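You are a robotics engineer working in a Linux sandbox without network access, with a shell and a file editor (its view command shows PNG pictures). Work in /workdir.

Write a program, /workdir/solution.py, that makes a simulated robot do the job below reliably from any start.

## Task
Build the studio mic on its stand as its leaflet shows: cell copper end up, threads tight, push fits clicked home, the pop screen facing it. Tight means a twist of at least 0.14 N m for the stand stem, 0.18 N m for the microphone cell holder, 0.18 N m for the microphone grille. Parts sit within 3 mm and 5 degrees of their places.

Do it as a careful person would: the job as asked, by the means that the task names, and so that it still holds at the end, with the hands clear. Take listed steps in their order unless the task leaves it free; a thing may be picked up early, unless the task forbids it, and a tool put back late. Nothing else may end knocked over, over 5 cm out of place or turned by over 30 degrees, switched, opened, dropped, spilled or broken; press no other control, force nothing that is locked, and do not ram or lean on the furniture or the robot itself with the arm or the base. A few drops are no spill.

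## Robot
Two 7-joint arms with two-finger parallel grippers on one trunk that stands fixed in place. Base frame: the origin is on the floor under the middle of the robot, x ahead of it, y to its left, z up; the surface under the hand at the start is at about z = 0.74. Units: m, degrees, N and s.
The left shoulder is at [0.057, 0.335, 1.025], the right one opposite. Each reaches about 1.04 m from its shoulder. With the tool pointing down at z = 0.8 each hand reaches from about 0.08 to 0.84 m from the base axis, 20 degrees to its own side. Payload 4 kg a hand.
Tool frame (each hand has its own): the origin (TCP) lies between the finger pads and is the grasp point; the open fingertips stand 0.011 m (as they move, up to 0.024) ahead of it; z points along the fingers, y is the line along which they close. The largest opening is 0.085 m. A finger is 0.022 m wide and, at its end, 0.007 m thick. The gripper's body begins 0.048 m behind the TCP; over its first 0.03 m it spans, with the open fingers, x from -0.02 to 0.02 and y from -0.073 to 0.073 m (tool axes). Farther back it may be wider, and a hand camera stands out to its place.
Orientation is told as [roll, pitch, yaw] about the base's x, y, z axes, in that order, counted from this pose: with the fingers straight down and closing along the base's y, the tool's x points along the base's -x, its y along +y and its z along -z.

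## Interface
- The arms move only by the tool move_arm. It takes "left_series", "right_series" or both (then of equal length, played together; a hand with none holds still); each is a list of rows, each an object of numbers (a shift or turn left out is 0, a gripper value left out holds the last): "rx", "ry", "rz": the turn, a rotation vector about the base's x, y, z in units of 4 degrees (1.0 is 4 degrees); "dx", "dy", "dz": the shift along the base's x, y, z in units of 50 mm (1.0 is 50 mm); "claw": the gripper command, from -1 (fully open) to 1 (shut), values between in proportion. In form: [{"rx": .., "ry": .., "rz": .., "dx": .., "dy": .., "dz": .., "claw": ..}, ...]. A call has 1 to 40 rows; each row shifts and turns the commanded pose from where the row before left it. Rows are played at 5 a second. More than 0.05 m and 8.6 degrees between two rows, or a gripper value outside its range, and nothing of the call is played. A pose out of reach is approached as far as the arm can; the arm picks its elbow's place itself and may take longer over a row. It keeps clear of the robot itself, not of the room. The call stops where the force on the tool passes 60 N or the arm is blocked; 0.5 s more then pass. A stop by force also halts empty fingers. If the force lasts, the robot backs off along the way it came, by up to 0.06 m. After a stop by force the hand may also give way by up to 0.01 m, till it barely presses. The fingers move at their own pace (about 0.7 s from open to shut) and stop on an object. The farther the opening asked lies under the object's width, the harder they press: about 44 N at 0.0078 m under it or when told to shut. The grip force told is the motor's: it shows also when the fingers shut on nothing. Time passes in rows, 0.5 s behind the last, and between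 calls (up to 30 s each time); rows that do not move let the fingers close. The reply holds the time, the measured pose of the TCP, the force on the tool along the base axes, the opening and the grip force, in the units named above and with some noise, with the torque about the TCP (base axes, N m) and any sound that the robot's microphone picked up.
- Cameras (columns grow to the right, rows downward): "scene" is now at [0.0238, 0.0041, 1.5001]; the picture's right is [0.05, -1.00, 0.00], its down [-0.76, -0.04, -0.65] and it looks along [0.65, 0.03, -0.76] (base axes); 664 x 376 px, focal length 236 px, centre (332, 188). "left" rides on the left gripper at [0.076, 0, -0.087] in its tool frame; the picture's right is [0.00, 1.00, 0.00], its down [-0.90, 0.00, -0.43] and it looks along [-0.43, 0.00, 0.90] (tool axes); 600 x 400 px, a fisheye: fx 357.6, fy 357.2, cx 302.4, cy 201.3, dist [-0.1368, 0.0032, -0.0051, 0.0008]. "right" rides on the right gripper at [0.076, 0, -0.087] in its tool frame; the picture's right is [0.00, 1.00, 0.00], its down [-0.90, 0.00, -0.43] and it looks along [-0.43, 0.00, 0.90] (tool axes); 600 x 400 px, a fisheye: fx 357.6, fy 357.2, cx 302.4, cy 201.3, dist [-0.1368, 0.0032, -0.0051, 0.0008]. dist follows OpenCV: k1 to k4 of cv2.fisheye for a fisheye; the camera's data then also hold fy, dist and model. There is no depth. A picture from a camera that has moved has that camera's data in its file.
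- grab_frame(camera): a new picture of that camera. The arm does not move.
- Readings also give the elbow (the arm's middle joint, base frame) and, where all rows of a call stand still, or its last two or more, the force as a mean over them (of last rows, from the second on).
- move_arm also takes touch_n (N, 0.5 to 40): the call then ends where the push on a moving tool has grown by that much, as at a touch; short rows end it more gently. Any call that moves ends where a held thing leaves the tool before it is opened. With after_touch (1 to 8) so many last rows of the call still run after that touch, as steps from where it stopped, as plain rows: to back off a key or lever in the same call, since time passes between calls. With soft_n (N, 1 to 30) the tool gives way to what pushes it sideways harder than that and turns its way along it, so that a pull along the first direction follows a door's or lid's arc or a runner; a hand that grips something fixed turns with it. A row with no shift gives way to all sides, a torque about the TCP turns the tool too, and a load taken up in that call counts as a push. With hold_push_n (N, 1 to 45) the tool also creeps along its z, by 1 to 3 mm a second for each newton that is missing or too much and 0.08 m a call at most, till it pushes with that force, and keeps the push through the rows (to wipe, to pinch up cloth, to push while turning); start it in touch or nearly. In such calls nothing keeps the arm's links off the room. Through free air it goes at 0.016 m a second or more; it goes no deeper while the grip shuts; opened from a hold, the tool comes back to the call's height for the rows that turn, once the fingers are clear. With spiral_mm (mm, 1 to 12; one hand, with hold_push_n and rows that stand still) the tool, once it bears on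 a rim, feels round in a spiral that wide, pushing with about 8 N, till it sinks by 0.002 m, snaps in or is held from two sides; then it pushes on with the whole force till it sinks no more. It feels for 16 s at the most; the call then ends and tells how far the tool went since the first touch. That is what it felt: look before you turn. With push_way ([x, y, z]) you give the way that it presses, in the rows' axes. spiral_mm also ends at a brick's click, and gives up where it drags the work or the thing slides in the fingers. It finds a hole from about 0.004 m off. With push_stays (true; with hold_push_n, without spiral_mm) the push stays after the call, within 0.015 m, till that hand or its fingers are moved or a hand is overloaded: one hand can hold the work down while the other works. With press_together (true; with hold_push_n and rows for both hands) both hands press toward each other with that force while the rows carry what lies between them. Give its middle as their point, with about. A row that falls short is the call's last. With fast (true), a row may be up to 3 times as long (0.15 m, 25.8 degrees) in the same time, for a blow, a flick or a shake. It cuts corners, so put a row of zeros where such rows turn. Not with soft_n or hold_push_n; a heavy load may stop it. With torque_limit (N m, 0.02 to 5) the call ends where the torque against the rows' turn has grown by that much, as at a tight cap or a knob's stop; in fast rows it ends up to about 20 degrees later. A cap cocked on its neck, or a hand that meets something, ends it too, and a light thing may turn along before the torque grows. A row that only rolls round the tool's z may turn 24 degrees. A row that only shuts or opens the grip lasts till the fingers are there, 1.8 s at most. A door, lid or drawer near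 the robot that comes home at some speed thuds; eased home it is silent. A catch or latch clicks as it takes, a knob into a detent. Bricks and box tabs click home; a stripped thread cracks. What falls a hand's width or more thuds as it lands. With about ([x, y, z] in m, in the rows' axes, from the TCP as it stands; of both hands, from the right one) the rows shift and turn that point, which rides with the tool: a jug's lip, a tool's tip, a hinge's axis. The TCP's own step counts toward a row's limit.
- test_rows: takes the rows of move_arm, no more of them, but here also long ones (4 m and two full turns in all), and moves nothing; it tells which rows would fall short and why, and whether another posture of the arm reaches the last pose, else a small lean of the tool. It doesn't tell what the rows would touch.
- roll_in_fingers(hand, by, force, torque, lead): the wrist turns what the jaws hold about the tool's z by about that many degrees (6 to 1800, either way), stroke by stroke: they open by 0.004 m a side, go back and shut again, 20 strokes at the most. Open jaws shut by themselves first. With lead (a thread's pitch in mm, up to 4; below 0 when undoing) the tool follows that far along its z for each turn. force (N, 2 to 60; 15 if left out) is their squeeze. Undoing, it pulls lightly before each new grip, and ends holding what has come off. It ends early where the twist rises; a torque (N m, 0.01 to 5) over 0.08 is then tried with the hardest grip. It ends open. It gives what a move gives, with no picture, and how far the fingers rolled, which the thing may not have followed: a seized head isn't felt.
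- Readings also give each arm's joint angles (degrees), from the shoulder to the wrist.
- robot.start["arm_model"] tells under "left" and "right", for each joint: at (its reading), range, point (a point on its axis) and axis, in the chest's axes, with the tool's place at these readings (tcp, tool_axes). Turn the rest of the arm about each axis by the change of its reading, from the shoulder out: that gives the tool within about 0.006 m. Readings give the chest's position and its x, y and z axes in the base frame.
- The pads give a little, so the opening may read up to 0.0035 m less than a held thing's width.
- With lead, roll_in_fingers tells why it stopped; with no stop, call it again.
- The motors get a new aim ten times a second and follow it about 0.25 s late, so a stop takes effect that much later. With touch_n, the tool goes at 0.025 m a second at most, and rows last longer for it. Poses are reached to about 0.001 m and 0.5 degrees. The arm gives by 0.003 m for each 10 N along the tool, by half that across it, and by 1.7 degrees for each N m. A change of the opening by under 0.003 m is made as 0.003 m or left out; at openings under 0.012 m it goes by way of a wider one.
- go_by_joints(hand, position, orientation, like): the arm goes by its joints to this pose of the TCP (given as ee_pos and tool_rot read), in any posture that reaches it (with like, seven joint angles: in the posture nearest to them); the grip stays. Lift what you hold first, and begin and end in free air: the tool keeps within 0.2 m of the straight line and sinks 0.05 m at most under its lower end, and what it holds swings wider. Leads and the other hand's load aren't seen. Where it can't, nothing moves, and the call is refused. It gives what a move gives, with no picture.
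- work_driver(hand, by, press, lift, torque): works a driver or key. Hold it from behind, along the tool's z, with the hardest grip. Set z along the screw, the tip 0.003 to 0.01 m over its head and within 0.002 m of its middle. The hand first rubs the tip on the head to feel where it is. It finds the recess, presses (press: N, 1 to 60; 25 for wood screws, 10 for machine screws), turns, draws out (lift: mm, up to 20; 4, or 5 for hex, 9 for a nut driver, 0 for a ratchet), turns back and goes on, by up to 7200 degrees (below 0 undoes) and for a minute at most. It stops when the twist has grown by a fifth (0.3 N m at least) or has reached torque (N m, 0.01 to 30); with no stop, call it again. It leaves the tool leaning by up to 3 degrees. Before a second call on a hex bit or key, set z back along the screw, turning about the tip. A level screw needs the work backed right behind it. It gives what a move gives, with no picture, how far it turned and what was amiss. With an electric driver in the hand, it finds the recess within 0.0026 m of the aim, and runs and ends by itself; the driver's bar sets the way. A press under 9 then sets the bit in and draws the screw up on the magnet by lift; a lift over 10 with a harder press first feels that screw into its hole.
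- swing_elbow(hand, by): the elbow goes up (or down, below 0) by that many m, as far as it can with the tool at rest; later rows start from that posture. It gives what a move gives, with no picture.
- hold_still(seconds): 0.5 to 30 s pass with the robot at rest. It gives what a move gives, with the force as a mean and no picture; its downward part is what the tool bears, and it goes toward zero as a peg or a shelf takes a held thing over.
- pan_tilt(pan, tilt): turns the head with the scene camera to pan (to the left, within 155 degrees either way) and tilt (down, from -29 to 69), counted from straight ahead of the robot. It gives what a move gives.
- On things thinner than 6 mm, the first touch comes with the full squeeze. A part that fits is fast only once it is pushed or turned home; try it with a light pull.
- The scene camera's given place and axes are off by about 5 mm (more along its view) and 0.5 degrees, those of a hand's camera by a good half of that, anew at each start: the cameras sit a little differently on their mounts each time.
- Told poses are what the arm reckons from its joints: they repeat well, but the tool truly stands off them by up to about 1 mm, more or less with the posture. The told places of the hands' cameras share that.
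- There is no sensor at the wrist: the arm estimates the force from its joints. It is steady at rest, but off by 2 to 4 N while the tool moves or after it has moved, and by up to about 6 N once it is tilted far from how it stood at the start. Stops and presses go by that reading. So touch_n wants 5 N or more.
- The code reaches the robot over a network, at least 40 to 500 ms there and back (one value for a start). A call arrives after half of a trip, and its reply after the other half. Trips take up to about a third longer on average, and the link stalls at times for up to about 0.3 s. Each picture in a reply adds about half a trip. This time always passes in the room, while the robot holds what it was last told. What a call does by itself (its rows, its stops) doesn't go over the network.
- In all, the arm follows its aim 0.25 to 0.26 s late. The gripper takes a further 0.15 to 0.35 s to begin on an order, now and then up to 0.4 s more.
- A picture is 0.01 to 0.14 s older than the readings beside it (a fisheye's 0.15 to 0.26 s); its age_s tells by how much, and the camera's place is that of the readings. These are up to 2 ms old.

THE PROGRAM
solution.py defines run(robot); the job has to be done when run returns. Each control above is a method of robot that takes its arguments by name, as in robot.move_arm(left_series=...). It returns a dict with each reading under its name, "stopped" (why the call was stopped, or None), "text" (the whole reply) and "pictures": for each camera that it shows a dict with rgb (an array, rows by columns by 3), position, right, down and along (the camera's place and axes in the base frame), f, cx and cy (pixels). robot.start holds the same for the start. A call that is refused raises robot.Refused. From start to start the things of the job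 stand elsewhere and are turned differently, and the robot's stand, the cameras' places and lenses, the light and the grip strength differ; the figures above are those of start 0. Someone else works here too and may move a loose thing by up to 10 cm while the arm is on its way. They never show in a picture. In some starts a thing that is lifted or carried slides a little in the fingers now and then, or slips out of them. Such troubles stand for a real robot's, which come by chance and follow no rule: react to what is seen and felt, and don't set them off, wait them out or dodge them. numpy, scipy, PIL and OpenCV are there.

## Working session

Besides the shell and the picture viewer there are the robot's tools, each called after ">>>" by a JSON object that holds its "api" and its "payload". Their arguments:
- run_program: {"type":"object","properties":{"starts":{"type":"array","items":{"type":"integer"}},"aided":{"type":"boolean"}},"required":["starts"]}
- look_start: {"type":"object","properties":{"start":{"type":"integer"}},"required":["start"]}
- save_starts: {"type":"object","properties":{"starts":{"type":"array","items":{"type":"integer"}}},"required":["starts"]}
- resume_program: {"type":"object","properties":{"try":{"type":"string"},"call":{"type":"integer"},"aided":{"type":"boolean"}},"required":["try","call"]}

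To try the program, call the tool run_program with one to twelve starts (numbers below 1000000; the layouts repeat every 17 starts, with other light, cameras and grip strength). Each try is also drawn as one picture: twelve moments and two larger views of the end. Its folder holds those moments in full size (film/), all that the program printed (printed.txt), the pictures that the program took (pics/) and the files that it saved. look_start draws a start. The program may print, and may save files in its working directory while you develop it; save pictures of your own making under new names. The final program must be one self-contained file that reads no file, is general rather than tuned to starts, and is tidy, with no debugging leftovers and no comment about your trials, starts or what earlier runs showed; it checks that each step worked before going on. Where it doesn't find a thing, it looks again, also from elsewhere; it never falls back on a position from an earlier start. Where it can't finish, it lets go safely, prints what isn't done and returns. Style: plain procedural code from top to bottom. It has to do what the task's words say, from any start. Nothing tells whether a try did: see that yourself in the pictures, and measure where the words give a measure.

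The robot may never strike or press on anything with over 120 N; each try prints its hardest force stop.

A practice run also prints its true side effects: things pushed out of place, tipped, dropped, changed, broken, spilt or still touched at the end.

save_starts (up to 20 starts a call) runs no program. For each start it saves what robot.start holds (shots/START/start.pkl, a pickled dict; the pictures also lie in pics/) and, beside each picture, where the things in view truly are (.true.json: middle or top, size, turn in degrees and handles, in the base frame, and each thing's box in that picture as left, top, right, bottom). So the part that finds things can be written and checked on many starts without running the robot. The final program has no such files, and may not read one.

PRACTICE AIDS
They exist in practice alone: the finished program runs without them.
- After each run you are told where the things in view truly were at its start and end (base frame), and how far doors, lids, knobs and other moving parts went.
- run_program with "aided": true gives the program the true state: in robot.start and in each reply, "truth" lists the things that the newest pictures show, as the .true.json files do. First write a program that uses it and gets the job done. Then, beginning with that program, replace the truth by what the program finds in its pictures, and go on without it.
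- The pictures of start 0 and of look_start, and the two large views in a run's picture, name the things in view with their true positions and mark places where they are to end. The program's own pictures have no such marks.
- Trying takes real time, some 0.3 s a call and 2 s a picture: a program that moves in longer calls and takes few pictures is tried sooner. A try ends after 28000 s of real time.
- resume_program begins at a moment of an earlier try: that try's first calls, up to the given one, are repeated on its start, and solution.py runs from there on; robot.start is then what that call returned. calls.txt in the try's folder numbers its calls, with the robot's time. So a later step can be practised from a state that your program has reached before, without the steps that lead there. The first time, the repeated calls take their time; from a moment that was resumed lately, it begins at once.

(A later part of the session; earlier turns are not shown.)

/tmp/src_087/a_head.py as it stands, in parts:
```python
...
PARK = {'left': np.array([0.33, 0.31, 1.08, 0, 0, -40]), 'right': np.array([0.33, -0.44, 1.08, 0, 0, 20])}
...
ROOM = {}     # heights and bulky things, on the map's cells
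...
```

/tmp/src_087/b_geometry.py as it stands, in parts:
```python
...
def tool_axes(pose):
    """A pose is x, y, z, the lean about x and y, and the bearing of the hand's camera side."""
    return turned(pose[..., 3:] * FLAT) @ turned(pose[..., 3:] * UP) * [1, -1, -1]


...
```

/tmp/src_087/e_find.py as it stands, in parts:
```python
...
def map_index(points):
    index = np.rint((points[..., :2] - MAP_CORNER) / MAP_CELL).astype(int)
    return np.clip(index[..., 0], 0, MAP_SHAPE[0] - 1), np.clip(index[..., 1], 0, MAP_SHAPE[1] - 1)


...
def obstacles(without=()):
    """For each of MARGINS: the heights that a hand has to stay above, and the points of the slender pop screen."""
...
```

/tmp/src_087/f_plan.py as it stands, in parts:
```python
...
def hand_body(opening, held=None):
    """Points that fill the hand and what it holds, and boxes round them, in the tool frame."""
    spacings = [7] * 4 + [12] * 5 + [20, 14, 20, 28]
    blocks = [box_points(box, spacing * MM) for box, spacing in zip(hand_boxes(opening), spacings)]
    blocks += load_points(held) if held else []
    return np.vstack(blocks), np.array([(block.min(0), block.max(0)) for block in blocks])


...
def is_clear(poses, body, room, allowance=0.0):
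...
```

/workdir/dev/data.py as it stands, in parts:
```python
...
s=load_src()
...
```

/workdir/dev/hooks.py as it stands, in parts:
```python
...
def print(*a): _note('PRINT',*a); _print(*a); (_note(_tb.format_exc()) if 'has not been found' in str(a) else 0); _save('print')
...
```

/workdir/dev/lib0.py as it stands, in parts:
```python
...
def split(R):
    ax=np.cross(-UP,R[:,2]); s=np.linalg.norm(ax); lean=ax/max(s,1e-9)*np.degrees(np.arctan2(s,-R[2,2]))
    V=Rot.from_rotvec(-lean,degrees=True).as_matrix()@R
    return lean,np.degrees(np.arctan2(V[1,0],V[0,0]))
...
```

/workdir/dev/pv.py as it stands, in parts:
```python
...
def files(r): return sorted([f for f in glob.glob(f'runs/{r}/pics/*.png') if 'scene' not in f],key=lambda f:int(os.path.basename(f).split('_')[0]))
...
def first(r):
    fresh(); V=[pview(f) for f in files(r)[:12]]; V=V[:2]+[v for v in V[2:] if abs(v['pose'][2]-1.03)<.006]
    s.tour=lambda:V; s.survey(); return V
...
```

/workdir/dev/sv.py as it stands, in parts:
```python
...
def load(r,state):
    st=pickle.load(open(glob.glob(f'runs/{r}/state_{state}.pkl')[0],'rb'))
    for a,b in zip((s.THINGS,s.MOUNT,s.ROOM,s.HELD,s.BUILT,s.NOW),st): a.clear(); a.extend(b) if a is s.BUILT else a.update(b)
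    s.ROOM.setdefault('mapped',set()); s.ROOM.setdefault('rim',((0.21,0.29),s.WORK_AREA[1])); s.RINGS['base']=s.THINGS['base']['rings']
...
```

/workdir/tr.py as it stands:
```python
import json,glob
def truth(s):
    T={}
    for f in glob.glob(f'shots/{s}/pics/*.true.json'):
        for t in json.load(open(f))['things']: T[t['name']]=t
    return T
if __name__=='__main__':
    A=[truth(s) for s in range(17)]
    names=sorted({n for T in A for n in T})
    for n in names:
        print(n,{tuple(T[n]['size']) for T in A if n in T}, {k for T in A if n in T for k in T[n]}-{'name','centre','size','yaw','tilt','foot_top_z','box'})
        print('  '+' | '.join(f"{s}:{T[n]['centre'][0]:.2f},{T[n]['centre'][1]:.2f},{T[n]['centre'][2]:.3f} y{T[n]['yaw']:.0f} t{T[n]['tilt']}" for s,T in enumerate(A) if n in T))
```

```bash
cd /workdir && sed -n 886,1230p solution.py
```

```text
def is_clear(poses, body, room, allowance=0.0):
    axes, (points, boxes), margin = tool_axes(poses), body, room['margin'] - allowance
    points = poses[:, None, :3] + points @ axes.transpose(0, 2, 1)
    if (points[..., 2] < room['heights'][map_index(points)] - allowance).any():
        return False
    slender = ((room['slender'] - poses[:, None, :3]) @ axes).reshape(-1, 1, 3)
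    slender = slender[length(slender[:, 0, :2]) < 0.125]
    return not ((slender > boxes[:, 0] - margin) & (slender < boxes[:, 1] + margin)).all(2).any()


def detours(start, goal):
    """Ways from one pose to another, shortest first."""
    chance = np.random.default_rng(0)
    ways = [np.array([start, goal])]
    for _ in range(300):
        way = np.array([start, start, goal, goal])
        way[1:3, :2] += chance.choice([0, 0, 0.3], (2, 1)) * [[1], [-1]] * (goal - start)[:2]
        way[1:3, :2] += chance.choice([0, 1], (2, 1)) * chance.normal([-0.03, 0], 0.08, (2, 2))
        way[1:3, 2] = np.maximum(way[1:3, 2], chance.uniform(0.85, 1.06))
        way[1:3, 3:5] *= chance.choice([0, 1], (2, 1))
        way[1:3, 5] = start[5] + np.sort(chance.choice([0, 0, 0.3, 0.7, 1, 1], 2)) * (goal - start)[5]
        ways.append(way)
    weights = [1, 1, 1, 1e-3, 1e-3, 3e-4]
    return sorted(ways, key=lambda way: length(np.diff(way, axis=0) * weights).sum() + 0.01 * len(way))


def find_way(hand, start, goal, body):
    ways = detours(start, goal)
    for room in obstacles():
        if is_clear(np.array([start, goal]), body, room, MM):
            for way in ways:
                poses = along(way)[2:-1]
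                if not len(poses) or strain(hand, poses).max() < 1 and is_clear(poses, body, room, MM):
                    return list(way[1:])
    return []


def travel(hand, goal):
    """Takes a hand to a pose round whatever is in the way, once the other hand is parked."""
    other = other_hand(hand)
    if goal is not PARK[hand] and length((pose_now(other) - PARK[other])[:3]) > 0.02:
        travel(other, PARK[other])
    body = hand_body(opening_now(hand), load_of(hand))
    for _ in range(3):
        if not is_clear(pose_now(hand)[None], body, obstacles()[-1], MM):
            rise(hand, 0.025)
    way = find_way(hand, pose_now(hand), unwound(hand, goal), body)
    if not way:
        raise RuntimeError(f'the {hand} hand has no free way')
    NOW['haven'].pop(hand, None)
    for pose in way:
        if length((pose - pose_now(hand)) * [1, 1, 1, MM, MM, MM]) > 1.5 * MM:
            move(hand, pose)
    NOW['haven'][hand] = way[-1]
    if goal is PARK[hand] and abs(NOW[hand + '_joint angles'][2]) > 50:
        go_untwisted(hand, goal)


def easiest(options, without, held=None, suits=None):
    """The best of these options for bringing a hand down to a pose, with the pose to start from; or None.

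    Each option has a hand, a pose, an opening and a cost, to which strain and lack of room add, and
    after a mishap also chance, so that the same choice is not made over and over.
    """
    reachable = []
    for hand in SIDE:
        own = [option for option in options if option['hand'] == hand]
        poses = np.array([option['pose'] for option in own]).reshape(-1, 6)
        for option, effort in zip(own, strain(hand, poses) if own else ()):
            if effort < 1:
                whim = NOW['chance'].uniform(0, NOW['whim'])
                reachable.append(dict(option, cost=option['cost'] + 2 * effort ** 2 + whim))
    rooms, best, bodies = obstacles(without), None, {}
    for option in sorted(reachable, key=lambda option: option['cost']):
        hand, opening = option['hand'], option['opening']
        pose = option['pose'] = unwound(hand, option['pose'])
        if best and option['cost'] >= best['cost']:
            break
        shut = option.get('width', opening)
        for gap in {opening, shut} - bodies.keys():
            bodies[gap] = hand_body(gap, held)
        if not is_clear(pose[None], bodies[shut], rooms[-1]):
            continue
        back = -tool_axes(pose)[:, 2]
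        for (tight, room), way in itertools.product(enumerate(rooms), (UP, back / back[2])):
            above = shifted(pose, way * option.get('rise', 0.08))
            cost, poses = option['cost'] + 0.7 * tight ** 2, along([pose, above])
            if ((not best or cost < best['cost']) and is_clear(poses[:1], bodies[opening], room)
                    and strain(hand, poses).max() < 1 and is_clear(poses, bodies[opening], room)
                    and find_way(hand, PARK[hand], above, bodies[opening]) and (not suits or suits(option))):
                best = dict(option, cost=cost, above=above)
    return best


def ends_clear(option, shift, name):
    """Tells whether a hand that shifts a thing along the table has room where that ends."""
    return easiest([dict(option, pose=shifted(option['pose'], shift))], [name])


def grips(name, thing, slants):
    """Options for gripping a part across its axis; slant is the axis's angle from the tool's toward the camera."""
    options = []
    axis, floors = thing['axis'], {max(solid_points(thing, 4)[:, 2].min(), TABLE): 0}
    if name != 'base' and length(middle(thing) - THINGS['base']['foot']) < 0.1:
        floors.setdefault(TABLE + PLATE, 3)
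    for slant, cost in slants.items():
        cosine, sine = towards(slant)[:2]
        corner = 8 * abs(cosine) + 11 * abs(sine)
        height = (19.5 if name == 'base' else PARTS[name]['hold']) + corner
        if name == 'preamp' and abs(slant) >= 35:    # well beside its flange, or else squarely on that
            height = height + 1 if abs(slant) <= 90 else 11
        elif abs(slant) >= 35:
            height = min(height, 0.65 * thing['rings'][-1][1])
        width = 2 * MM * max(ring[2] for ring in thing['rings'] if ring[1] > height - corner)
        for roll in range(0, 360, 10):
            y = thing_axes(thing) @ towards(roll)
            axes = np.array([cosine * np.cross(axis, y) + sine * axis, y, sine * np.cross(axis, y) - cosine * axis]).T
            if axes[2, 2] > -0.49 or abs(y[2]) > 0.55:
                continue
            position = point_on(thing, height) - axes[:, 2] * (fingertip(width) - 8 * MM)
            for spare, floor, hand in itertools.product((18 * MM, 8 * MM), floors, SIDE):
                lowest = position[2] - abs(axes[2]) @ [11 * MM, (width + spare) / 2 + 8 * MM, fingertip(width)]
                lift = max(0, floor + 1.4 * MM - lowest)
                if lift < 9 * MM:
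                    options.append(dict(hand=hand, width=width, opening=width + spare,
                                        pose=make_pose(position + UP * lift, axes),
                                        cost=cost + floors[floor] + 4 * abs(y[2]) + (spare < 10 * MM)))
    for option in options:
        hand, pose = option['hand'], option['pose']
        away = pose[:3] - SHOULDER[hand]
        option['cost'] += 3 * length(away) + abs(wrap(pose[5] - bearing(away))) / 300
    return options


def carried(thing, turn, shift):
    ways = {key: turn @ thing[key] for key in ('axis', 'face') if key in thing}
    return dict(thing, foot=turn @ thing['foot'] + shift, **ways)


def placed(thing, pose):
    """A thing that is given in the tool frame, in the base frame."""
    return carried(thing, tool_axes(pose), pose[:3])


def in_tool(thing, pose):
    return carried(thing, tool_axes(pose).T, -pose[:3] @ tool_axes(pose))


def free_spot(name, hand, held, width, standing, near):
    """The best way to set a held part down where both hands reach: standing, or lying so that it can be stood up."""
    slant = np.degrees(np.arctan2(held['axis'][0], -held['axis'][2]))
    lean = slant if standing else slant - 90 * np.sign(slant)
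    free = (obstacles()[-1]['heights'] <= TABLE + MM) & ~ROOM['kept']
    room = cv2.distanceTransform(free.astype(np.uint8), cv2.DIST_L2, 5) * MAP_CELL
    spots = box_points([(0.3, 0.62), (-0.22, 0.16), (TABLE, TABLE)], 0.025)
    spots = spots[(room[map_index(spots)] > 0.04) & np.all([length(spots - at) < 0.72 for at in SHOULDER.values()], 0)]
    crowding = ramp(room[map_index(spots)], 0.075, 0.04)
    outlying = 2 * ramp(spots[:, 1], 0.06, 0.16) + 0.7 * ramp(spots[:, 0], 0.37, 0.3)
    costs = 4 * length(spots - near) + 2.5 * crowding + outlying
    body, part, options = hand_body(width, held)[0], np.vstack(load_points(held)), []
    for heading in range(0, 360, 15):
        pose = np.r_[0, 0, 0, towards(heading - 90)[:2] * lean, heading]
        axes = tool_axes(pose)
        lowest = max((body @ axes[2]).min(), (part @ axes[2]).min() - 1.5 * MM)
        offset = -middle(placed(held, pose)) * FLAT + UP * (0.1 * MM - lowest)
        turning = abs(wrap(heading - pose_now(hand)[5])) / 200 - (not standing) * (axes @ held['axis'])[0]
        options += [dict(hand=hand, pose=shifted(pose, spot + offset), opening=width + 22 * MM, cost=cost + turning)
                    for spot, cost in zip(spots, costs)]

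    def can_stand_up(option):
        return easiest(grips(name, placed(held, option['pose']), {55: 0}), ())

    handy = not standing and easiest(sorted(options, key=lambda option: option['cost'])[:600:2], (), held, can_stand_up)
    return handy or easiest(options, (), held)


# ---------------------------------------------------------------- looking and feeling

def look(hand, held=None):
    call('hold_still', seconds=0.5)
    call('grab_frame', camera=hand)
    return make_view(hand, NOW['pictures'][hand], held)


def tour():
    """Views of the whole table; after a mishap from other places each time, and of its sides too."""
    views = []
    for hand, (x, y, lean, heading) in itertools.product(('right', 'left'), VIEWPOINTS[not NOW['whim']:]):
        for inward in (0, 0.04, 0.08):
            pose = np.array([x - inward, (y - inward) * SIDE[hand], 1.03, 0, -lean, heading * SIDE[hand]])
            pose = shifted(pose, NOW['chance'].uniform(-0.03, 0, 3) * FLAT * min(NOW['whim'], 1))
            if is_clear(pose[None], hand_body(opening_now(hand), load_of(hand)), obstacles()[0]):
                travel(hand, pose)
                views.append(look(hand, load_of(hand)))
                break
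    return views


def inspect(name, views=()):
    """Looks at a part from close by and from three sides, and finds anew how it rests; tells whether it is there."""
    centre, views = middle(THINGS[name]), list(views)
    for roll in () if HELD else (-100, 0, 100):
        options = [dict(hand=hand, pose=np.r_[centre + UP * height, 0, 0, bearing(centre - SHOULDER[hand]) + turn],
                        opening=0.085, rise=MM,
                        cost=12 * height + abs(turn - roll) / 40 + 5 * length(pose_now(hand)[:3] - centre))
                   for hand in SIDE for height in (0.09, 0.13, 0.18, 0.24) for turn in range(roll - 40, roll + 41, 20)]
        best = easiest(options, ())
        if best:
            set_opening(best['hand'], best['opening'])
            travel(best['hand'], best['pose'])
            views.append(look(best['hand']))
    needed = FAINT if THINGS.pop(name).get('likeness', 1) > SURE else SURE
    return views and find(name, views, needed, np.add.outer(centre[:2], [-0.05, 0.05]), thorough=True)


def survey(views=()):
    """Finds the base and all loose parts. The first survey also maps the room and calibrates the cameras."""
    first, views = not THINGS, [*views, *tour()]
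    away = {*BUILT, 'fallen disc', 'disc' if HELD.get('name') == 'screen' else HELD.get('name')}
    noted = THINGS.keys() - {NOW.pop('missed', None)}
    lost = [name for name in LOOKS if name not in away and not (name in noted and confirm(name, views))]
    for name in set(lost) - {'base'}:
        THINGS.pop(name, None)
    for name in lost:
        if not find(name, views, {'base': FAINT, 'disc': SURE}.get(name, PLAIN)) and name == 'base':
            raise RuntimeError('the base is not to be seen')
        if first and name in ('base', 'liner', 'grille'):
            on_table = [THINGS[key] for key in THINGS if key != 'disc']
            fit(on_table, views, STANDING, (10, 6, 4, 3, 2, 1.5), calibrate=True)
        if first and name == 'base':
            map_room(views)
            unmap('base')
    NOW['pin'] = find_pin(views) or NOW['pin']
    if HELD.get('name') != 'screen':
        find_screen(views)
    for name in lost:
        for area in (WORK_AREA, ROOM['rim']) if name in PARTS else ():
            if ((name in THINGS or find(name, views, FAINT, area, thorough=True))
                    and (THINGS[name]['likeness'] > (SURE if first else CERTAIN) or inspect(name, views))):
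                break
        if name in THINGS and name in ROOM['mapped']:
            unmap(name)


def confirm(name, views, others=()):
    """Tells whether a thing is still about where it was noted, and notes its place more closely."""
    views = best_views(views, middle(THINGS[name]), 5) or views
    thing = scan(THINGS[name], views, 7 * FLAT)
    fit([thing], views, STANDING, others=others)
    there = likeness(thing, views)[0] > (SURE if len(views) > 1 else 0.7 * SURE)
    if there:
        THINGS[name] = thing
    return there


def check_table(view):
    """Makes sure that no thing has left bare table where it was noted."""
    for name in THINGS.keys() - {'screen'}:
        points, _, areas = skin(THINGS[name], view)
        if np.average(cue_share([view], points, 'table'), weights=areas) > 0.6 and not confirm(name, [view]):
            raise RuntimeError(f'the {name} is no longer where it was')


def nudge(hand, shift):
    """Shifts a hand; short sideways steps are asked for less, since the arm overdoes them."""
    pose, sideways = pose_now(hand), shift * FLAT
    if play(hand, np.array([pose, shifted(pose, shift - unit(sideways) * min(0.4 * length(sideways), 0.6 * MM))])):
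        raise RuntimeError(f'the {hand} arm was stopped: {NOW["stopped"]}')


def steer(hand, goal):
    """Works a hand right onto a pose nearby."""
    move(hand, goal)
    for _ in range(4):
        miss = (goal - pose_now(hand))[:3]
        if length(miss[:2]) < 0.3 * MM:
            break
        nudge(hand, miss)


def creep(hand, goal, force=10, step=5 * MM):
    """Goes slowly toward a pose; tells whether the hand met something on the way."""
    start = pose_now(hand)
    rows = int(np.clip(np.ceil(length((goal - start)[:3]) / step), 1, 40))
    return play(hand, np.linspace(start, goal, rows + 1), touch_n=force)


def touch(hand, depth, force=5):
    """Lowers a hand by that much at most; tells whether it came to bear on something."""
    return creep(hand, shifted(pose_now(hand), -UP * depth), force, 2 * MM if force == 5 else 1.25 * MM)


def ease_off(hand):
    """Takes the push off what a hand bears on."""
    rise(hand, max(NOW[hand + '_wrist_force'][2] - 1, 0) * 0.8 * MM)


def rise(hand, height):
    play(hand, np.linspace(pose_now(hand), shifted(pose_now(hand), UP * height), 2 + int(abs(height) / 0.025)))


# ---------------------------------------------------------------- taking parts and putting them down

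def held_now():
    return placed(HELD['thing'], pose_now(HELD['hand']))


def close_on(hand, name, width):
    set_opening(hand, width - 1.2 * MM if name == 'liner' else 0)
    if not -4.5 * MM < opening_now(hand) - width < 2.5 * MM:
        set_opening(hand, max(width, opening_now(hand)) + 10 * MM)
        raise RuntimeError(f'the fingers did not get hold of the {name}')


def let_go(spare=14 * MM):
    hand, width = HELD['hand'], HELD['width']
    HELD.clear()
    set_opening(hand, width + spare)


def take(name, grip, centre=False):
    """Checks a part's place from close by and grips it. A first grip at right angles centres it."""
    hand, seen = grip['hand'], grip.get('by', name)
    set_opening(hand, grip['opening'])
    travel(hand, grip['above'])
    view, before = look(hand), THINGS[seen]
    NOW['missed'] = seen
    if not confirm(seen, [view]):
        raise RuntimeError(f'the {name} is not where it was')
    check_table(view)
    after = THINGS[seen]
    turn = turned(np.degrees(np.cross(before['axis'], after['axis'])) * UP)
    position = after['foot'] + turn @ (grip['pose'][:3] - before['foot'])
    pose = unwound(hand, make_pose(position, turn @ tool_axes(grip['pose'])))
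    pose[2] = grip['pose'][2]
    back, poses = grip['above'] - grip['pose'], [pose]
    if centre:
        body, room = hand_body(grip['opening']), obstacles([name])[1]
        sweeps = [along([pose + back, pose + back + quarter, pose + quarter, pose]) for quarter in QUARTER_TURNS]
        poses = [pose + quarter for quarter, sweep in zip(QUARTER_TURNS, sweeps)
                 if strain(hand, sweep).max() < 1 and is_clear(sweep, body, room)][:1] + poses
    move(hand, poses[0] + back)
    if creep(hand, shifted(poses[0], UP * MM)):
```

```bash
cd /workdir && cat dev/pv.py dev/maps.py mk.sh; cat dev/ed.py; ls runs/088_start221/pics | head -50; sed -n 1,60p runs/088_start221/calls.txt | tr '\n' ';'
```

```text
"""views from a final build's pics folder"""
import sys,time,json; sys.path.insert(0,'dev')
from data import *
M=np.array([[0,1,0],[-0.9048,0,-0.4258],[-0.4258,0,0.9048]]).T
def pview(f,opening=None):
    p=json.load(open(f[:-4]+'.json')); c=f[:-4].split('_')[-1]; p['rgb']=cv2.imread(f)[:,:,::-1]
    A=s.Rotation.from_matrix(np.array([p[k] for k in('right','down','along')]).T@M.T).as_matrix()
    pose=s.make_pose(np.array(p['position'])-A@[0.076,0,-0.087],A)
    if opening is None:
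        v={'camera':c,'position':np.array(p['position']),'axes':np.array([p[k] for k in('right','down','along')]).T,'focal':np.array([p['f'],p['fy']]),'centre':np.array([p['cx'],p['cy']]),'distortion':p['dist'],'open':np.ones((400,600),bool)}
        g=p['rgb'].mean(2); sc={}
        for o in np.arange(0,.0861,.002):
            P=np.vstack([s.box_points(b*[[.7],[1],[1]],.003) for b in s.hand_boxes(o)[:2]]); sc[o]=g[s.pixel_index(v,s.project(v,pose[:3]+P@s.tool_axes(pose).T))].mean()
        opening=min(sc,key=sc.get)
    s.pose_now=lambda h:pose; s.opening_now=lambda h:opening
    return dict(s.make_view(c,p),pic=p['rgb'],raw=p['rgb'],pose=pose,opening=opening,n=int(os.path.basename(f).split('_')[0]))
def files(r): return sorted([f for f in glob.glob(f'runs/{r}/pics/*.png') if 'scene' not in f],key=lambda f:int(os.path.basename(f).split('_')[0]))
def fresh():
    import importlib
    s.THINGS.clear(); s.HELD.clear(); s.BUILT.clear(); s.NOW.update(pin=None,whim=0); s.MOUNT.clear(); s.MOUNT.update({h:np.zeros(6) for h in s.SIDE})
    s.ROOM.update(heights=np.zeros(s.MAP_SHAPE,np.float32),bulky=np.zeros(s.MAP_SHAPE,bool),kept=np.zeros(s.MAP_SHAPE,bool),wall=.7,area=s.WORK_AREA)
def first(r):
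    fresh(); V=[pview(f) for f in files(r)[:12]]; V=V[:2]+[v for v in V[2:] if abs(v['pose'][2]-1.03)<.006]
    s.tour=lambda:V; s.survey(); return V
if __name__=='__main__':
    from sv import zooms
    rows=[]
    for r,xy in (('072_start137',(.445,.071)),('072_start139',(.427,.087)),('072_start141',(.492,.05)),('072_start138',(.432,.187))):
        V=first(r); print(r,len(V),set(s.LOOKS)-set(s.THINGS))
        th=s.make_thing('cell',[*xy,.74]); near=s.best_views(V,th['foot']+[0,0,.02],5); s.THINGS.pop('cell',None)
        j=s.judged('cell',dict(th),near,s.STANDING); print(j['likeness'],j['foot']*1e3,[round(s.likeness(j,[v])[0],2) for v in near])
        print([np.round(x[:2]*1e3) for x in s.itertools.islice(s.sites('cell',[s.without_known(v) for v in V]),12)])
        rows.append(zooms(V,s.middle(th),[],35,3,5))
    cv2.imwrite('v/a.png',np.vstack(rows))
import sys; sys.path.insert(0,'/workdir')
from tr import truth
import numpy as np,cv2
col=dict(base=(70,70,70),spacer=(0,170,200),damper=(0,120,255),cell=(40,80,160),ring=(0,0,220),liner=(90,220,220),stem=(0,0,0),holder=(130,130,130),sleeve=(220,80,0),preamplifier=(60,160,0),capsule=(0,200,255),grille=(190,190,190),screen=(255,0,255),board=(80,130,180),leaflet=(200,200,255),tray=(0,120,255))
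o=[]
for s in range(17):
    im=np.full((330,400,3),255,np.uint8); k=400
    P=lambda x,y:(int((0.55-y)*k),int((1.03-x)*k))
    for n,t in truth(s).items():
        n=n.split()[-1]
        if n not in col: continue
        c=t['centre']; sz=t['size']
        if t['tilt']>45 and n!='leaflet' or n in('screen','board','leaflet','tray'):
            L,W=(sz[2],sz[0]) if n not in('screen','board','leaflet','tray') else sz[:2]; a=np.radians(t['yaw']+(90 if n in('sleeve','cell') else 0)); u=np.array([np.cos(a),np.sin(a)]); v=np.array([-u[1],u[0]])
            f=.4 if n in('stem','holder') else 1
            cv2.fillPoly(im,[np.array([P(*(c[:2]+u*L/2*i+v*W/2*j)) for i,j in((1,f),(1,-f),(-1,-1),(-1,1))])],col[n])
        else: cv2.circle(im,P(*c[:2]),int(sz[0]*k/2+.5),col[n],-1)
    for y in(.33,-.33): cv2.circle(im,P(.06,y),int(.72*k),(200,200,200),1)
    cv2.line(im,P(.2,.48),P(1,.48),(0,0,0)); cv2.putText(im,str(s),(360,320),0,.7,(0,0,255),2); cv2.rectangle(im,(0,0),(399,329),0); o.append(im)
o+=[o[0]*0]*3
cv2.imwrite('v/a.png',np.vstack([np.hstack(o[i:i+5]) for i in range(0,20,5)]))
#!/bin/sh
cd /workdir; cat src/*.py dev/hooks.py $1 dev/log.py > solution.py; python3 -m pyflakes solution.py 2>/dev/null; python3 -c "import solution"
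def sub(f,a,b):
    f='/workdir/'+f if '/' in f else __import__('glob').glob('/workdir/src/%s_*.py'%f)[0]
    t=open(f).read(); assert t.count(a)==1,(f,a,t.count(a)); open(f,'w').write(t.replace(a,b))
000_left.json
000_left.png
000_right.json
000_right.png
000_scene.json
000_scene.png
016_right.json
016_right.png
020_right.json
020_right.png
025_right.json
025_right.png
030_right.json
030_right.png
033_right.json
033_right.png
042_left.json
042_left.png
046_left.json
046_left.png
051_left.json
051_left.png
056_left.json
056_left.png
059_left.json
059_left.png
067_left.json
067_left.png
078_left.json
078_left.png
085_left.json
085_left.png
106_left.json
106_left.png
120_left.json
120_left.png
140_left.json
140_left.png
144_left.json
144_left.png
169_left.json
169_left.png
188_left.json
188_left.png
193_left.json
193_left.png
210_left.json
210_left.png
219_left.json
219_left.png
1 2.9 s go_by_joints;2 4.5 s move_arm;3 6.1 s move_arm;4 7.7 s move_arm;5 9.4 s move_arm;6 15.0 s go_by_joints;7 16.6 s move_arm;8 18.3 s move_arm;9 19.9 s move_arm;10 22.0 s move_arm;11 24.1 s move_arm;12 25.2 s hold_still;13 25.3 s grab_frame;14 27.4 s move_arm;15 28.5 s hold_still;16 28.6 s grab_frame;17 30.8 s move_arm;18 32.9 s move_arm;19 34.0 s hold_still;20 34.1 s grab_frame;21 36.2 s move_arm;22 38.0 s move_arm;23 39.1 s hold_still;24 39.2 s grab_frame;25 41.2 s move_arm;26 42.3 s hold_still;27 42.4 s grab_frame;28 44.4 s move_arm;29 46.2 s move_arm;30 48.0 s move_arm;31 50.4 s move_arm;32 52.1 s move_arm;33 53.3 s hold_still;34 53.4 s grab_frame;35 56.3 s move_arm;36 57.4 s hold_still;37 57.5 s grab_frame;38 59.7 s move_arm;39 61.7 s move_arm;40 62.9 s hold_still;41 63.0 s grab_frame;42 65.0 s move_arm;43 66.8 s move_arm;44 67.9 s hold_still;45 68.0 s grab_frame;46 70.2 s move_arm;47 71.3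 s hold_still;48 71.4 s grab_frame;49 91.6 s move_arm;50 93.6 s move_arm;51 95.4 s move_arm;52 97.2 s move_arm;53 98.4 s hold_still;54 98.5 s grab_frame;55 99.4 s move_arm;56 103.3 s move_arm;57 104.1 s move_arm;58 105.5 s move_arm;59 107.3 s move_arm;60 109.2 s move_arm;
```

```bash
cd /workdir && head -20 dev/data.py && cat > /tmp/pk.py <<'E'
import sys; sys.path.insert(0,'dev')
from pv import *
out=[]
for r in sys.argv[1:]:
    V=first(r)
    H=s.ROOM['heights']
    res={}
    for h in s.SIDE:
        res[h]=[s.is_clear(s.PARK[h][None],s.hand_body(.085),room,s.MM) for room in s.obstacles()]
    print(r,len(V),res,flush=True)
    im=cv2.applyColorMap((np.clip(H/0.35,0,1)*255).astype(np.uint8),cv2.COLORMAP_JET)
    for h in s.SIDE:
        P=s.PARK[h][:3]+s.hand_body(.085)[0]@s.tool_axes(s.PARK[h]).T
        i=s.map_index(P); im[i]=im[i]//2+127
    out.append(im[::-1,::-1])
cv2.imwrite('v/a.png',np.vstack(out))
E
time python3 /tmp/pk.py 088_start221 088_start222
```

```text
import sys,pickle,glob,types,os,cv2,numpy as np
np.set_printoptions(precision=2,suppress=True,linewidth=200)
def load_src():
    m=types.ModuleType('s')
    for f in sorted(glob.glob('/workdir/src/*.py')): exec(compile(open(f).read(),f,'exec'),m.__dict__)
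    return m
s=load_src()
SHORT={'preamplifier':'preamp'}
def records(d):
    f=open(d+'/all.pkl','rb')
    while True:
        try: yield pickle.load(f)
        except EOFError: return
def tthing(n,t):
    c=np.array(t['centre']); L=t['size'][2]
    if t['tilt']<45: return s.make_thing(n,np.r_[c[:2],t['foot_top_z'][0]])
    if t['tilt']>135: return s.make_thing(n,np.r_[c[:2],t['foot_top_z'][1]],-s.UP)
    a=s.towards(t['yaw']+(90 if n=='sleeve' else 0)); return s.make_thing(n,c-a*L/2,a)
def tthings(T):
    o={n:tthing(n,t) for n,t in T.items() if n in s.RINGS}
088_start221 12 {'left': [True, True, True], 'right': [False, False, False]}
088_start222 12 {'left': [True, True, True], 'right': [True, True, True]}
real	0m34.002s
user	0m35.821s
sys	0m0.765s
```

View /workdir/v/a.png

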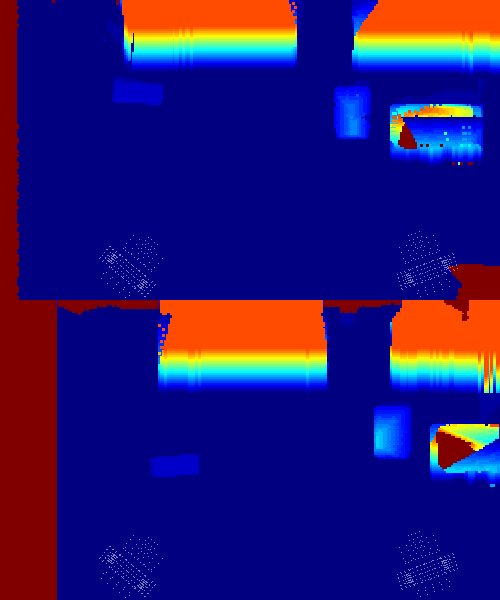

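```bash
cd /workdir && cat runs/087_start214/printed.txt; cat > /tmp/s214.py <<'E'
import sys; sys.path.insert(0,'dev')
from pv import *
F=files('087_start214')
for f in F:
    n=int(os.path.basename(f).split('_')[0])
    if n>1150:
        p=json.load(open(f[:-4]+'.json')); print(os.path.basename(f)[:-4],np.round(p['position'],2),end='; ')
E
python3 /tmp/s214.py; grep -n "def " dev/sv.py; sed -n 1,30p dev/sv.py
```

```text
stem: the fingers did not get hold of the stem
stem: it slipped out of the fingers
a push fit has popped under the grille
a push fit has popped under the grille
screen: the left hand fell short of its aim
screen: the left hand fell short of its aim
screen: it slipped out of the fingers
screen: the 'screen' has not been found
screen: the 'screen' has not been found
screen: the 'screen' has not been found
screen: the 'screen' has not been found
screen: the 'screen' has not been found
the microphone is built
1165_left [ 0.67 -0.01  1.1 ]; 1189_left [0.71 0.24 1.06]; 1215_right [ 0.43 -0.18  1.12]; 1218_right [0.45 0.01 1.12]; 1221_right [ 0.62 -0.08  1.12]; 1225_right [ 0.74 -0.27  1.13]; 1230_right [ 0.64 -0.22  1.12]; 1234_right [ 0.44 -0.35  1.12]; 1241_left [0.43 0.17 1.12]; 1244_left [ 0.45 -0.02  1.12]; 1247_left [0.62 0.06 1.12]; 1252_left [0.74 0.26 1.13]; 1256_left [0.64 0.2  1.12]; 1259_left [0.44 0.33 1.12]; 1272_right [ 0.42 -0.18  1.12]; 1275_right [ 0.45 -0.01  1.12]; 1278_right [ 0.62 -0.09  1.12]; 1282_right [ 0.73 -0.28  1.13]; 1287_right [ 0.64 -0.22  1.12]; 1291_right [ 0.44 -0.35  1.12]; 1298_left [0.42 0.16 1.12]; 1301_left [ 0.45 -0.03  1.12]; 1304_left [0.61 0.06 1.12]; 1309_left [0.74 0.26 1.13]; 1313_left [0.63 0.19 1.12]; 1316_left [0.43 0.32 1.12]; 1331_right [ 0.44 -0.18  1.12]; 1334_right [0.46 0.   1.12]; 1338_right [ 0.62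 -0.1   1.12]; 1342_right [ 0.74 -0.27  1.13]; 1347_right [ 0.64 -0.24  1.11]; 1350_right [ 0.42 -0.36  1.12]; 1357_left [0.42 0.16 1.12]; 1360_left [ 0.44 -0.04  1.12]; 1363_left [0.61 0.04 1.12]; 1368_left [0.73 0.24 1.13]; 1372_left [0.64 0.18 1.12]; 1375_left [0.42 0.33 1.12]; 1389_right [ 0.43 -0.18  1.12]; 1392_right [0.46 0.01 1.12]; 1395_right [ 0.6  -0.09  1.12]; 1401_right [ 0.74 -0.29  1.13]; 1407_right [ 0.64 -0.24  1.12]; 1411_right [ 0.44 -0.36  1.12]; 1419_left [0.42 0.17 1.12]; 1422_left [ 0.45 -0.04  1.12]; 1425_left [0.61 0.04 1.12]; 1431_left [0.73 0.26 1.13]; 1436_left [0.63 0.19 1.12]; 1439_left [0.43 0.32 1.12]; 1452_right [ 0.42 -0.18  1.12]; 1455_right [0.45 0.   1.12]; 1458_right [ 0.61 -0.09  1.12]; 1462_right [ 0.74 -0.28  1.13]; 1467_right [ 0.64 -0.22  1.12]; 1470_right [ 0.43 -0.36  1.12]; 1477_left [0.44 0.16 1.12]; 1480_left [ 0.44 -0.04  1.12]; 1483_left [0.6  0.06 1.12]; 1489_left [0.72 0.26 1.13]; 1494_left [0.62 0.2  1.12]; 1497_left [0.43 0.31 1.12]; 1512_right [ 0.42 -0.18  1.12]; 1515_right [0.44 0.01 1.12]; 1518_right [ 0.61 -0.07  1.12]; 1523_right [ 0.74 -0.29  1.13]; 1527_right [ 0.64 -0.22  1.12]; 1530_right [ 0.42 -0.35  1.12]; 1537_left [0.42 0.17 1.12]; 1540_left [ 0.43 -0.03  1.12]; 1543_left [0.62 0.06 1.12]; 1549_left [0.74 0.25 1.13]; 1554_left [0.62 0.2  1.12]; 1557_left [0.43 0.33 1.12]; 1571_right [ 0.42 -0.18  1.12]; 1574_right [0.43 0.   1.12]; 1577_right [ 0.62 -0.09  1.12]; 1583_right [ 0.72 -0.27  1.13]; 1587_right [ 0.62 -0.22  1.12]; 1590_right [ 0.42 -0.34  1.12]; 1598_left [0.43 0.15 1.12]; 1601_left [ 0.45 -0.05  1.12]; 1604_left [0.61 0.06 1.12]; 1610_left [0.75 0.26 1.13]; 1616_left [0.63 0.2  1.12]; 1620_left [0.44 0.32 1.12]; 1633_right [ 0.42 -0.2   1.12]; 1636_right [ 0.45 -0.    1.12]; 1639_right [ 0.62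 -0.07  1.12]; 1644_right [ 0.75 -0.28  1.13]; 1648_right [ 0.64 -0.23  1.12]; 1651_right [ 0.43 -0.36  1.12]; 1658_left [0.43 0.15 1.12]; 1661_left [ 0.44 -0.03  1.12]; 1664_left [0.61 0.05 1.12]; 1668_left [0.75 0.26 1.13]; 1674_left [0.62 0.19 1.12]; 1677_left [0.43 0.32 1.12]; 1685_left [ 0.28 -0.05  0.87]; 1704_left [ 0.44 -0.17  0.96]; 1723_right [ 0.41 -0.27  1.06]; 1738_right [0.54 0.08 1.05]; 1751_right [0.57 0.1  1.09]; 4:def load(r,state):
8:def views_after(r,n0,count=10):
20:def zooms(V,point,things,half=40,Z=3,k=4):
"""sv.py run state first_call : repeats the survey that follows a saved state"""
import sys,time; sys.path.insert(0,'dev')
from data import *
def load(r,state):
    st=pickle.load(open(glob.glob(f'runs/{r}/state_{state}.pkl')[0],'rb'))
    for a,b in zip((s.THINGS,s.MOUNT,s.ROOM,s.HELD,s.BUILT,s.NOW),st): a.clear(); a.extend(b) if a is s.BUILT else a.update(b)
    s.ROOM.setdefault('mapped',set()); s.ROOM.setdefault('rim',((0.21,0.29),s.WORK_AREA[1])); s.RINGS['base']=s.THINGS['base']['rings']
def views_after(r,n0,count=10):
    now={};T={};V=[]
    for n,name,kw,rd,p in records('runs/'+r):
        now.update(rd); addtruth(T,rd)
        if n>n0 and p and name=='grab_frame':
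            (c,pic),=p.items()
            if abs(now[c+'_ee_pos'][2]-1.03)>.004:
                if V: break
                continue
            pic['rgb']=cv2.imread('runs/%s/c%04d.png'%(r,n))[:,:,::-1]; s.NOW.update(now); V.append(dict(s.make_view(c,pic),n=n,pic=pic['rgb']))
            if len(V)==count: break
    return V,T
def zooms(V,point,things,half=40,Z=3,k=4):
    ims=[]
    for v in s.best_views(V,point,k):
        c=s.project(v,point[None])[0].astype(int); im=cv2.getRectSubPix(np.ascontiguousarray(v['pic'][:,:,::-1]),(2*half+1,)*2,tuple(map(float,c))); im=cv2.resize(cv2.normalize(im,None,0,255,cv2.NORM_MINMAX),None,fx=Z,fy=Z,interpolation=cv2.INTER_CUBIC)
        for th in things:
            for p in s.outline(th,v)[1]: cv2.circle(im,tuple(((p-c+half+.5)*Z).astype(int).tolist()),0,(0,255,0),-1)
        ims.append(im)
    return np.hstack(ims+[ims[0]*0]*(k-len(ims)))
if __name__=='__main__':
    r,state,name=sys.argv[1:4]; load(r,state); V,T=views_after(r,int(state.split('_')[-1])); s.tour=lambda:V
    t=time.time(); s.survey(); print(len(V),'%.0fs'%(time.time()-t),T[name]['centre'],T[name]['tilt'],T[name]['yaw'])
```

```bash
cd /workdir && sed -n 1230,1560p solution.py
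```

```text
    if creep(hand, shifted(poses[0], UP * MM)):
        raise RuntimeError(f'the hand met something on its way to the {name}')
    for pose in poses:
        if pose is not poses[0]:
            set_opening(hand, grip['opening'])
        steer(hand, pose)
        close_on(hand, name, grip['width'])
    del NOW['missed']
    held = in_tool(THINGS.pop(name), pose_now(hand))
    if name == 'screen':
        del THINGS['disc']
    held['foot'] *= [len(poses) == 1, 0, 1]
    HELD.update(hand=hand, name=name, width=grip['width'], thing=held, back=back[:3])


def lift_out():
    move(HELD['hand'], shifted(pose_now(HELD['hand']), HELD['back']))


def from_tool(view):
    """The view, told in the frame of the tool that holds the part."""
    pose = pose_now(HELD['hand'])
    return dict(view, position=(view['position'] - pose[:3]) @ tool_axes(pose), axes=tool_axes(pose).T @ view['axes'])


def sag(view):
    """How far the held part has slid out along the fingers since it was first seen in them."""
    views, first = [from_tool(view)], HELD.get('first seen', HELD['thing'])
    now = scan(dict(first, foot=first['foot'] + UP * 6 * MM), views, 7 * UP)
    fit([now], views, (0.01, 0.4, 3, 0.02, 0.02, 0.02), (4, 3, 2))
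    return now['foot'][2] - first['foot'][2]


def check_hold(view):
    """Measures how the part sits in the fingers; tells whether that is still as it was gripped."""
    views, before = [from_tool(view)], HELD['thing']
    firm, slid = dict(before), scan(before, views, np.array([9, 0, 9]))
    fit([firm], views, GRIPPED, (4, 3, 2))
    fit([slid], views, (2, 0.4, 2, 0.1, 4, 0.1), (6, 4, 3, 2))
    scores = [likeness(thing, views)[0] for thing in (firm, slid)]
    if max(scores) < 0.2:
        if NOW[HELD['hand'] + '_grip_force'] > 5 and opening_now(HELD['hand']) > 3 * MM:
            return False
        let_go()
        raise RuntimeError('the fingers are empty')
    stayed = scores[0] > 0.75 * scores[1] and -3.2 * MM < (firm['foot'] - before['foot'])[0] < 2 * MM
    HELD['thing'] = firm if stayed else slid
    return stayed


def put_down(standing=True):
    """Sets the held part on a free spot; gives the height of the hand as the part touches down."""
    hand, name, near = HELD['hand'], HELD['name'], middle(held_now())
    for _ in range(3):
        for spare in (0, 6 * MM, 14 * MM):    # the fingertips may stand out beyond the part
            held = dict(HELD['thing'], foot=HELD['thing']['foot'] + UP * spare)
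            spot = free_spot(name, hand, held, HELD['width'], standing, near)
            if spot:
                break
        else:
            raise RuntimeError(f'there is no room to put the {name} down')
        travel(hand, spot['above'])
        view = look(hand)
        if check_hold(view):
            break
    check_table(view)
    if not creep(hand, spot['pose'] + (spot['above'] - spot['pose']) / 8):
        touch(hand, 16 * MM)
    thing, touchdown = held_now(), pose_now(hand)[2]
    axis, height = (UP, 0) if standing else (unit(thing['axis'] * FLAT), max(ring[2] for ring in thing['rings']))
    THINGS[name] = dict(thing, foot=thing['foot'] * FLAT + UP * (TABLE + height * MM), axis=axis)
    if name == 'screen':
        THINGS['disc'] = disc_of(THINGS[name])
    let_go(spot['opening'] - HELD['width'])
    move(hand, spot['above'])
    return touchdown


def push_out(name):
    """Pushes a part that is hemmed in toward more room, with the shut fingertips."""
    points, heights, options = solid_points(THINGS[name], 4), obstacles([name])[-1]['heights'], []
    centre = points.mean(0)
    for angle in range(0, 360, 15):
        way = towards(angle)
        passing = points + way * np.arange(8, 48, 8)[:, None, None] * MM
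        blocked = np.mean(passing[..., 2] + 2 * MM < heights[map_index(passing)])
        behind = centre - way * (((centre - points) @ way).max() + 11 * MM) + UP * fingertip(0)
        options += [dict(hand=hand, pose=np.r_[behind, 0, 0, angle + turn], push=way * 28 * MM, opening=0,
                         cost=50 * blocked) for hand in SIDE for turn in (90, -90)]
    best = easiest(options, [name], suits=lambda option: ends_clear(option, option['push'], name))
    if best:
        hand = best['hand']
        set_opening(hand, 0)
        travel(hand, best['above'])
        if not creep(hand, best['pose']):
            creep(hand, shifted(best['pose'], best['push']), step=2 * MM)
        rise(hand, 0.08)


def shift_part(name):
    """Moves a part to a free spot: onto its foot if a hand can do that, or else so that one can next time."""
    thing = THINGS[name]
    upright = {slant: abs(slant) / 30 for slant in (0, 15, -15, 30, -30, 42, -42, 55, -55)}
    lying = {slant: abs(abs(slant) - 90) / 30 for slant in (90, -90, 70, -70, 110, -110, 55, -55, 125, -125)}
    raising = {55: 0, 45: 1, 35: 2, -55: 2, -45: 2}
    for standing, slants in ((True, upright if thing['axis'][2] > 0.9 else raising), (False, lying)):
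        def has_spot(grip):
            return free_spot(name, grip['hand'], in_tool(thing, grip['pose']), grip['width'], standing, middle(thing))

        grip = easiest(grips(name, thing, slants), [name], suits=has_spot)
        if grip:
            take(name, grip)
            lift_out()
            put_down(standing)
            if name == 'preamp' and not standing and not inspect(name):
                raise RuntimeError('the preamp has rolled away')
            return
    if NOW['whim'] and name != 'screen':
        push_out(name)
    raise RuntimeError(f'no hand gets round the {name}')


def grip_from_above(name):
    """Stands a part where a hand gets at it from straight above, and gives that grip."""
    for _ in range(4):
        thing = THINGS[name]
        on_stand = length((thing['foot'] - THINGS['base']['foot'])[:2]) < 5 * MM
        without = [name, 'base'] if on_stand else [name]
        grip = thing['axis'][2] > 0.99 and easiest(grips(name, dict(thing, axis=UP), {0: 0}), without)
        if grip:
            return grip
        shift_part(name)
    raise RuntimeError(f'the {name} could not be stood up')


def fetch(name):
    take(name, grip_from_above(name), centre=True)
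    HELD['first seen'] = dict(HELD['thing'])
    fit([HELD['first seen']], [from_tool(look(HELD['hand']))], GRIPPED, (4, 3, 2))
    lift_out()


# ---------------------------------------------------------------- setting parts on the stand

def top_of(thing, beyond=0.0):
    """The height of a standing thing's top, leaving out what is within so many mm of its axis."""
    return point_on(thing, max(ring[1] for ring in thing['rings'] if ring[2] > beyond))[2]


def go_over(point, hands, opening, held=None):
    """Takes one of these hands to a point, fingers down and with room to roll; gives that hand."""
    options = [dict(hand=hand, pose=np.r_[point, 0, 0, bearing(point - SHOULDER[hand]) + roll], opening=opening,
                    rise=MM, cost=abs(roll) / 60 + 5 * length(pose_now(hand)[:3] - point))
               for hand in hands for roll in range(-150, 151, 15)]
    best = easiest(options, (), held)
    if not best:
        raise RuntimeError('no hand gets over the place')
    travel(best['hand'], best['pose'])
    return best['hand']


def line_up(name, target):
    """Fetches a part and holds it over a standing thing; gives the middle of that thing's top."""
    for tries_left in (3, 2, 1, 0):
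        fetch(name)
        hand, held = HELD['hand'], HELD['thing']
        go_over(THINGS[target]['foot'] * FLAT + UP * (top_of(THINGS[target]) + 38 * MM + held['foot'][2]),
                [hand], opening_now(hand), held)
        view = look(hand)
        if sag(view) < 2 * MM and check_hold(view) or not tries_left:
            if not confirm(target, [view], [held_now()]):
                raise RuntimeError(f'the {target} is not where it was')
            check_table(view)
            whole = THINGS[target]
            upper = [ring for ring in whole['rings'] if point_on(whole, ring[1] + 62)[2] > top_of(whole)]
            crown = dict(whole, rings=upper)
            fit([crown], [view], (1, 1, 0.1, 0.02, 0.02, 1), (3, 2, 1.5), others=[held_now()])
            return crown['foot'] * FLAT + UP * top_of(crown)
        put_down()


def feel_in(top, deep_enough, lowest, spread=0.7 * MM):
    """Lowers the held part from over a point, trying places round it till its foot gets deep enough."""
    hand = HELD['hand']
    places = [towards(angle) * ring * spread
              for ring, count in enumerate((1, 6, 9)) for angle in range(0, 360, 360 // count)]
    for gap in (16 * MM, 9 * MM):
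        nudge(hand, top + UP * gap - held_now()['foot'])
    for place in places:
        for gap in (5 * MM, 2.5 * MM):
            nudge(hand, top + place + UP * gap - held_now()['foot'])
        for force in (5, 7):
            touch(hand, held_now()['foot'][2] - lowest, force)
            if held_now()['foot'][2] < deep_enough:
                return
        slid = sag(look(hand))
        if slid > MM and held_now()['foot'][2] - slid < deep_enough:
            return
        if slid > 4 * MM:
            raise RuntimeError(f'the {HELD["name"]} has slid in the fingers')
        top = top * FLAT + held_now()['foot'] * UP
        rise(hand, 8 * MM)
    raise RuntimeError(f'the {HELD["name"]} does not go on')


def set_on(name):
    part, top = PARTS[name], line_up(name, 'base')
    seat = point_on(THINGS['base'], part['seat'])[2]
    NOW['loose'] |= 'clicks' in part
    feel_in(top, seat + part['proud'] * MM, seat + (2 if name == 'liner' else -4) * MM)


def is_set_on(name):
    off = THINGS[name]['foot'] - point_on(THINGS['base'], PARTS[name]['seat'])
    return length(off[:2]) < 5 * MM and off[2] < (PARTS[name]['proud'] + 0.5) * MM


def rise_over(hand, thing, gap=34 * MM):
    """Lifts a hand clear of the stand and of a part on it; the arm stops once where the fingers come free."""
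    height = max(top_of(thing), top_of(THINGS['base'])) + gap
    for _ in range(2):
        if abs(height - pose_now(hand)[2]) > 3 * MM:
            rise(hand, height - pose_now(hand)[2])


def leave_on_stand():
    """Lets go of the held part where it is and takes the fingers up clear of it."""
    hand, thing = HELD['hand'], held_now()
    THINGS[HELD['name']] = dict(thing, axis=UP)
    let_go()
    rise_over(hand, thing)


def press_home(hand):
    """Pushes harder and harder, till the loose push fit clicks."""
    for force in (14, 18, 24, 30, 35, 40):
        if NOW['loose']:
            touch(hand, 0.05, force)
    if NOW['loose']:
        rise(hand, -4 * MM)
        touch(hand, 0.05, 40)


def feel_top(name):
    """Sets the fingertips on a part on the stand; gives the hand and how far the part is above its seat."""
    part, base = PARTS[name], THINGS['base']
    home = make_thing(name, point_on(base, part['seat']))
    opening, tip = part['feel'] * MM, fingertip(part['feel'] * MM) + 1.8 * MM
    now = THINGS.get(name, make_thing(name, base['foot'] * FLAT + UP * top_of(base)))
    start = base['foot'] * FLAT + UP * (max(top_of(now), top_of(base)) + 34 * MM)
    hand = min(SIDE, key=lambda hand: length(pose_now(hand)[:3] - start))
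    if length(pose_now(hand)[:3] - start) > 4 * MM:
        hand = go_over(start, SIDE, 0.06)
        steer(hand, np.r_[start, 0, 0, pose_now(hand)[5]])
    set_opening(hand, opening)
    for _ in range(2):
        touch(hand, pose_now(hand)[2] - tip - top_of(home, part['feel'] / 2) + 8.5 * MM)
    proud = pose_now(hand)[2] - tip - top_of(home, part['feel'] / 2)
    THINGS.pop(name, None)
    if proud < -5.6 * MM:
        raise RuntimeError(f'the {name} is neither to be seen nor on the stand')
    THINGS[name] = dict(now, foot=home['foot'] + UP * proud)
    return hand, proud


def click_back_in(name):
    """Where a push fit under the held part has popped: eases it out of its catch and presses it home anew."""
    print(f'a push fit has popped under the {name}')
    set_opening(HELD['hand'], 0)
    rise(HELD['hand'], 2.5 * MM)
    leave_on_stand()
    hand = feel_top(name)[0]
    press_home(hand)
    rise_over(hand, THINGS[name], 45 * MM)


def screw_tight(name):
    """Turns a threaded part on till its twist is reached, and reached again at once.

    The grille is started in a light grip: held fast, it jerks the preamp out of its catch as the thread takes.
    """
    for squeeze in (7, 9, 20, 20, 20, 20) if name == 'grille' else [20] * 5:
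        if not HELD:
            take(name, grip_from_above(name))
            touch(HELD['hand'], 0.02, 20)
            ease_off(HELD['hand'])
        if squeeze < 20:
            set_opening(HELD['hand'], HELD['width'] + 10 * MM)
        call('roll_in_fingers', hand=HELD['hand'], by=1800, force=squeeze, torque=PARTS[name]['twist'], lead=1.25)
        if 'rose to the torque' in NOW['text']:
            if NOW['fingers rolled'] < 45 and 'pop' not in sounds():
                NOW['loose'] = False    # a loose push fit would have turned along
                return
        elif NOW['loose']:
            click_back_in(name)
    if HELD:
        leave_on_stand()
    raise RuntimeError(f'the {name} does not come tight')


def wring(hand, start, lift=0.0, **options):
    """Turns the gripped ring the way that tightens the threads, giving way to what pushes it sideways.

    A hand that has no room to turn on first takes a new grip, with the bearing that it had at the start.
    """
    pose, give = pose_now(hand), np.array(NOW[hand + '_wrist_force'][:2]) * 0.25 * MM
    stroke = np.linspace(pose, pose + [*give, lift, 0, 0, -30], 13)
    if strain(hand, stroke).max() > 0.95 or not is_clear(stroke, hand_body(0.06), obstacles(['base', 'ring'])[1]):
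        ease_off(hand)
        set_opening(hand, RING_WIDTH + 12 * MM)
        steer(hand, np.r_[pose[:3], start[3:]])
        set_opening(hand, 0)
    stopped = play(hand, stroke, **options)
    keep_elbow_up(hand)
    return stopped


def wring_ring_down():
    """The tight ring cocks under a straight push, so it is turned as it is pushed."""
    hand, seat = HELD['hand'], point_on(THINGS['base'], PARTS['ring']['seat'])[2]
    start = pose_now(hand)
    for force in (6, 9, 11, 13, 15, 17, 20, 24, 28):
        before = held_now()['foot'][2] - seat
        wring(hand, start, hold_push_n=force)
        proud = held_now()['foot'][2] - seat
        if proud < 0.3 * MM or before - proud < 0.7 * MM and (proud < 2 * MM or force > 15):
            break
    ease_off(hand)


def take_ring_off(hand):
```

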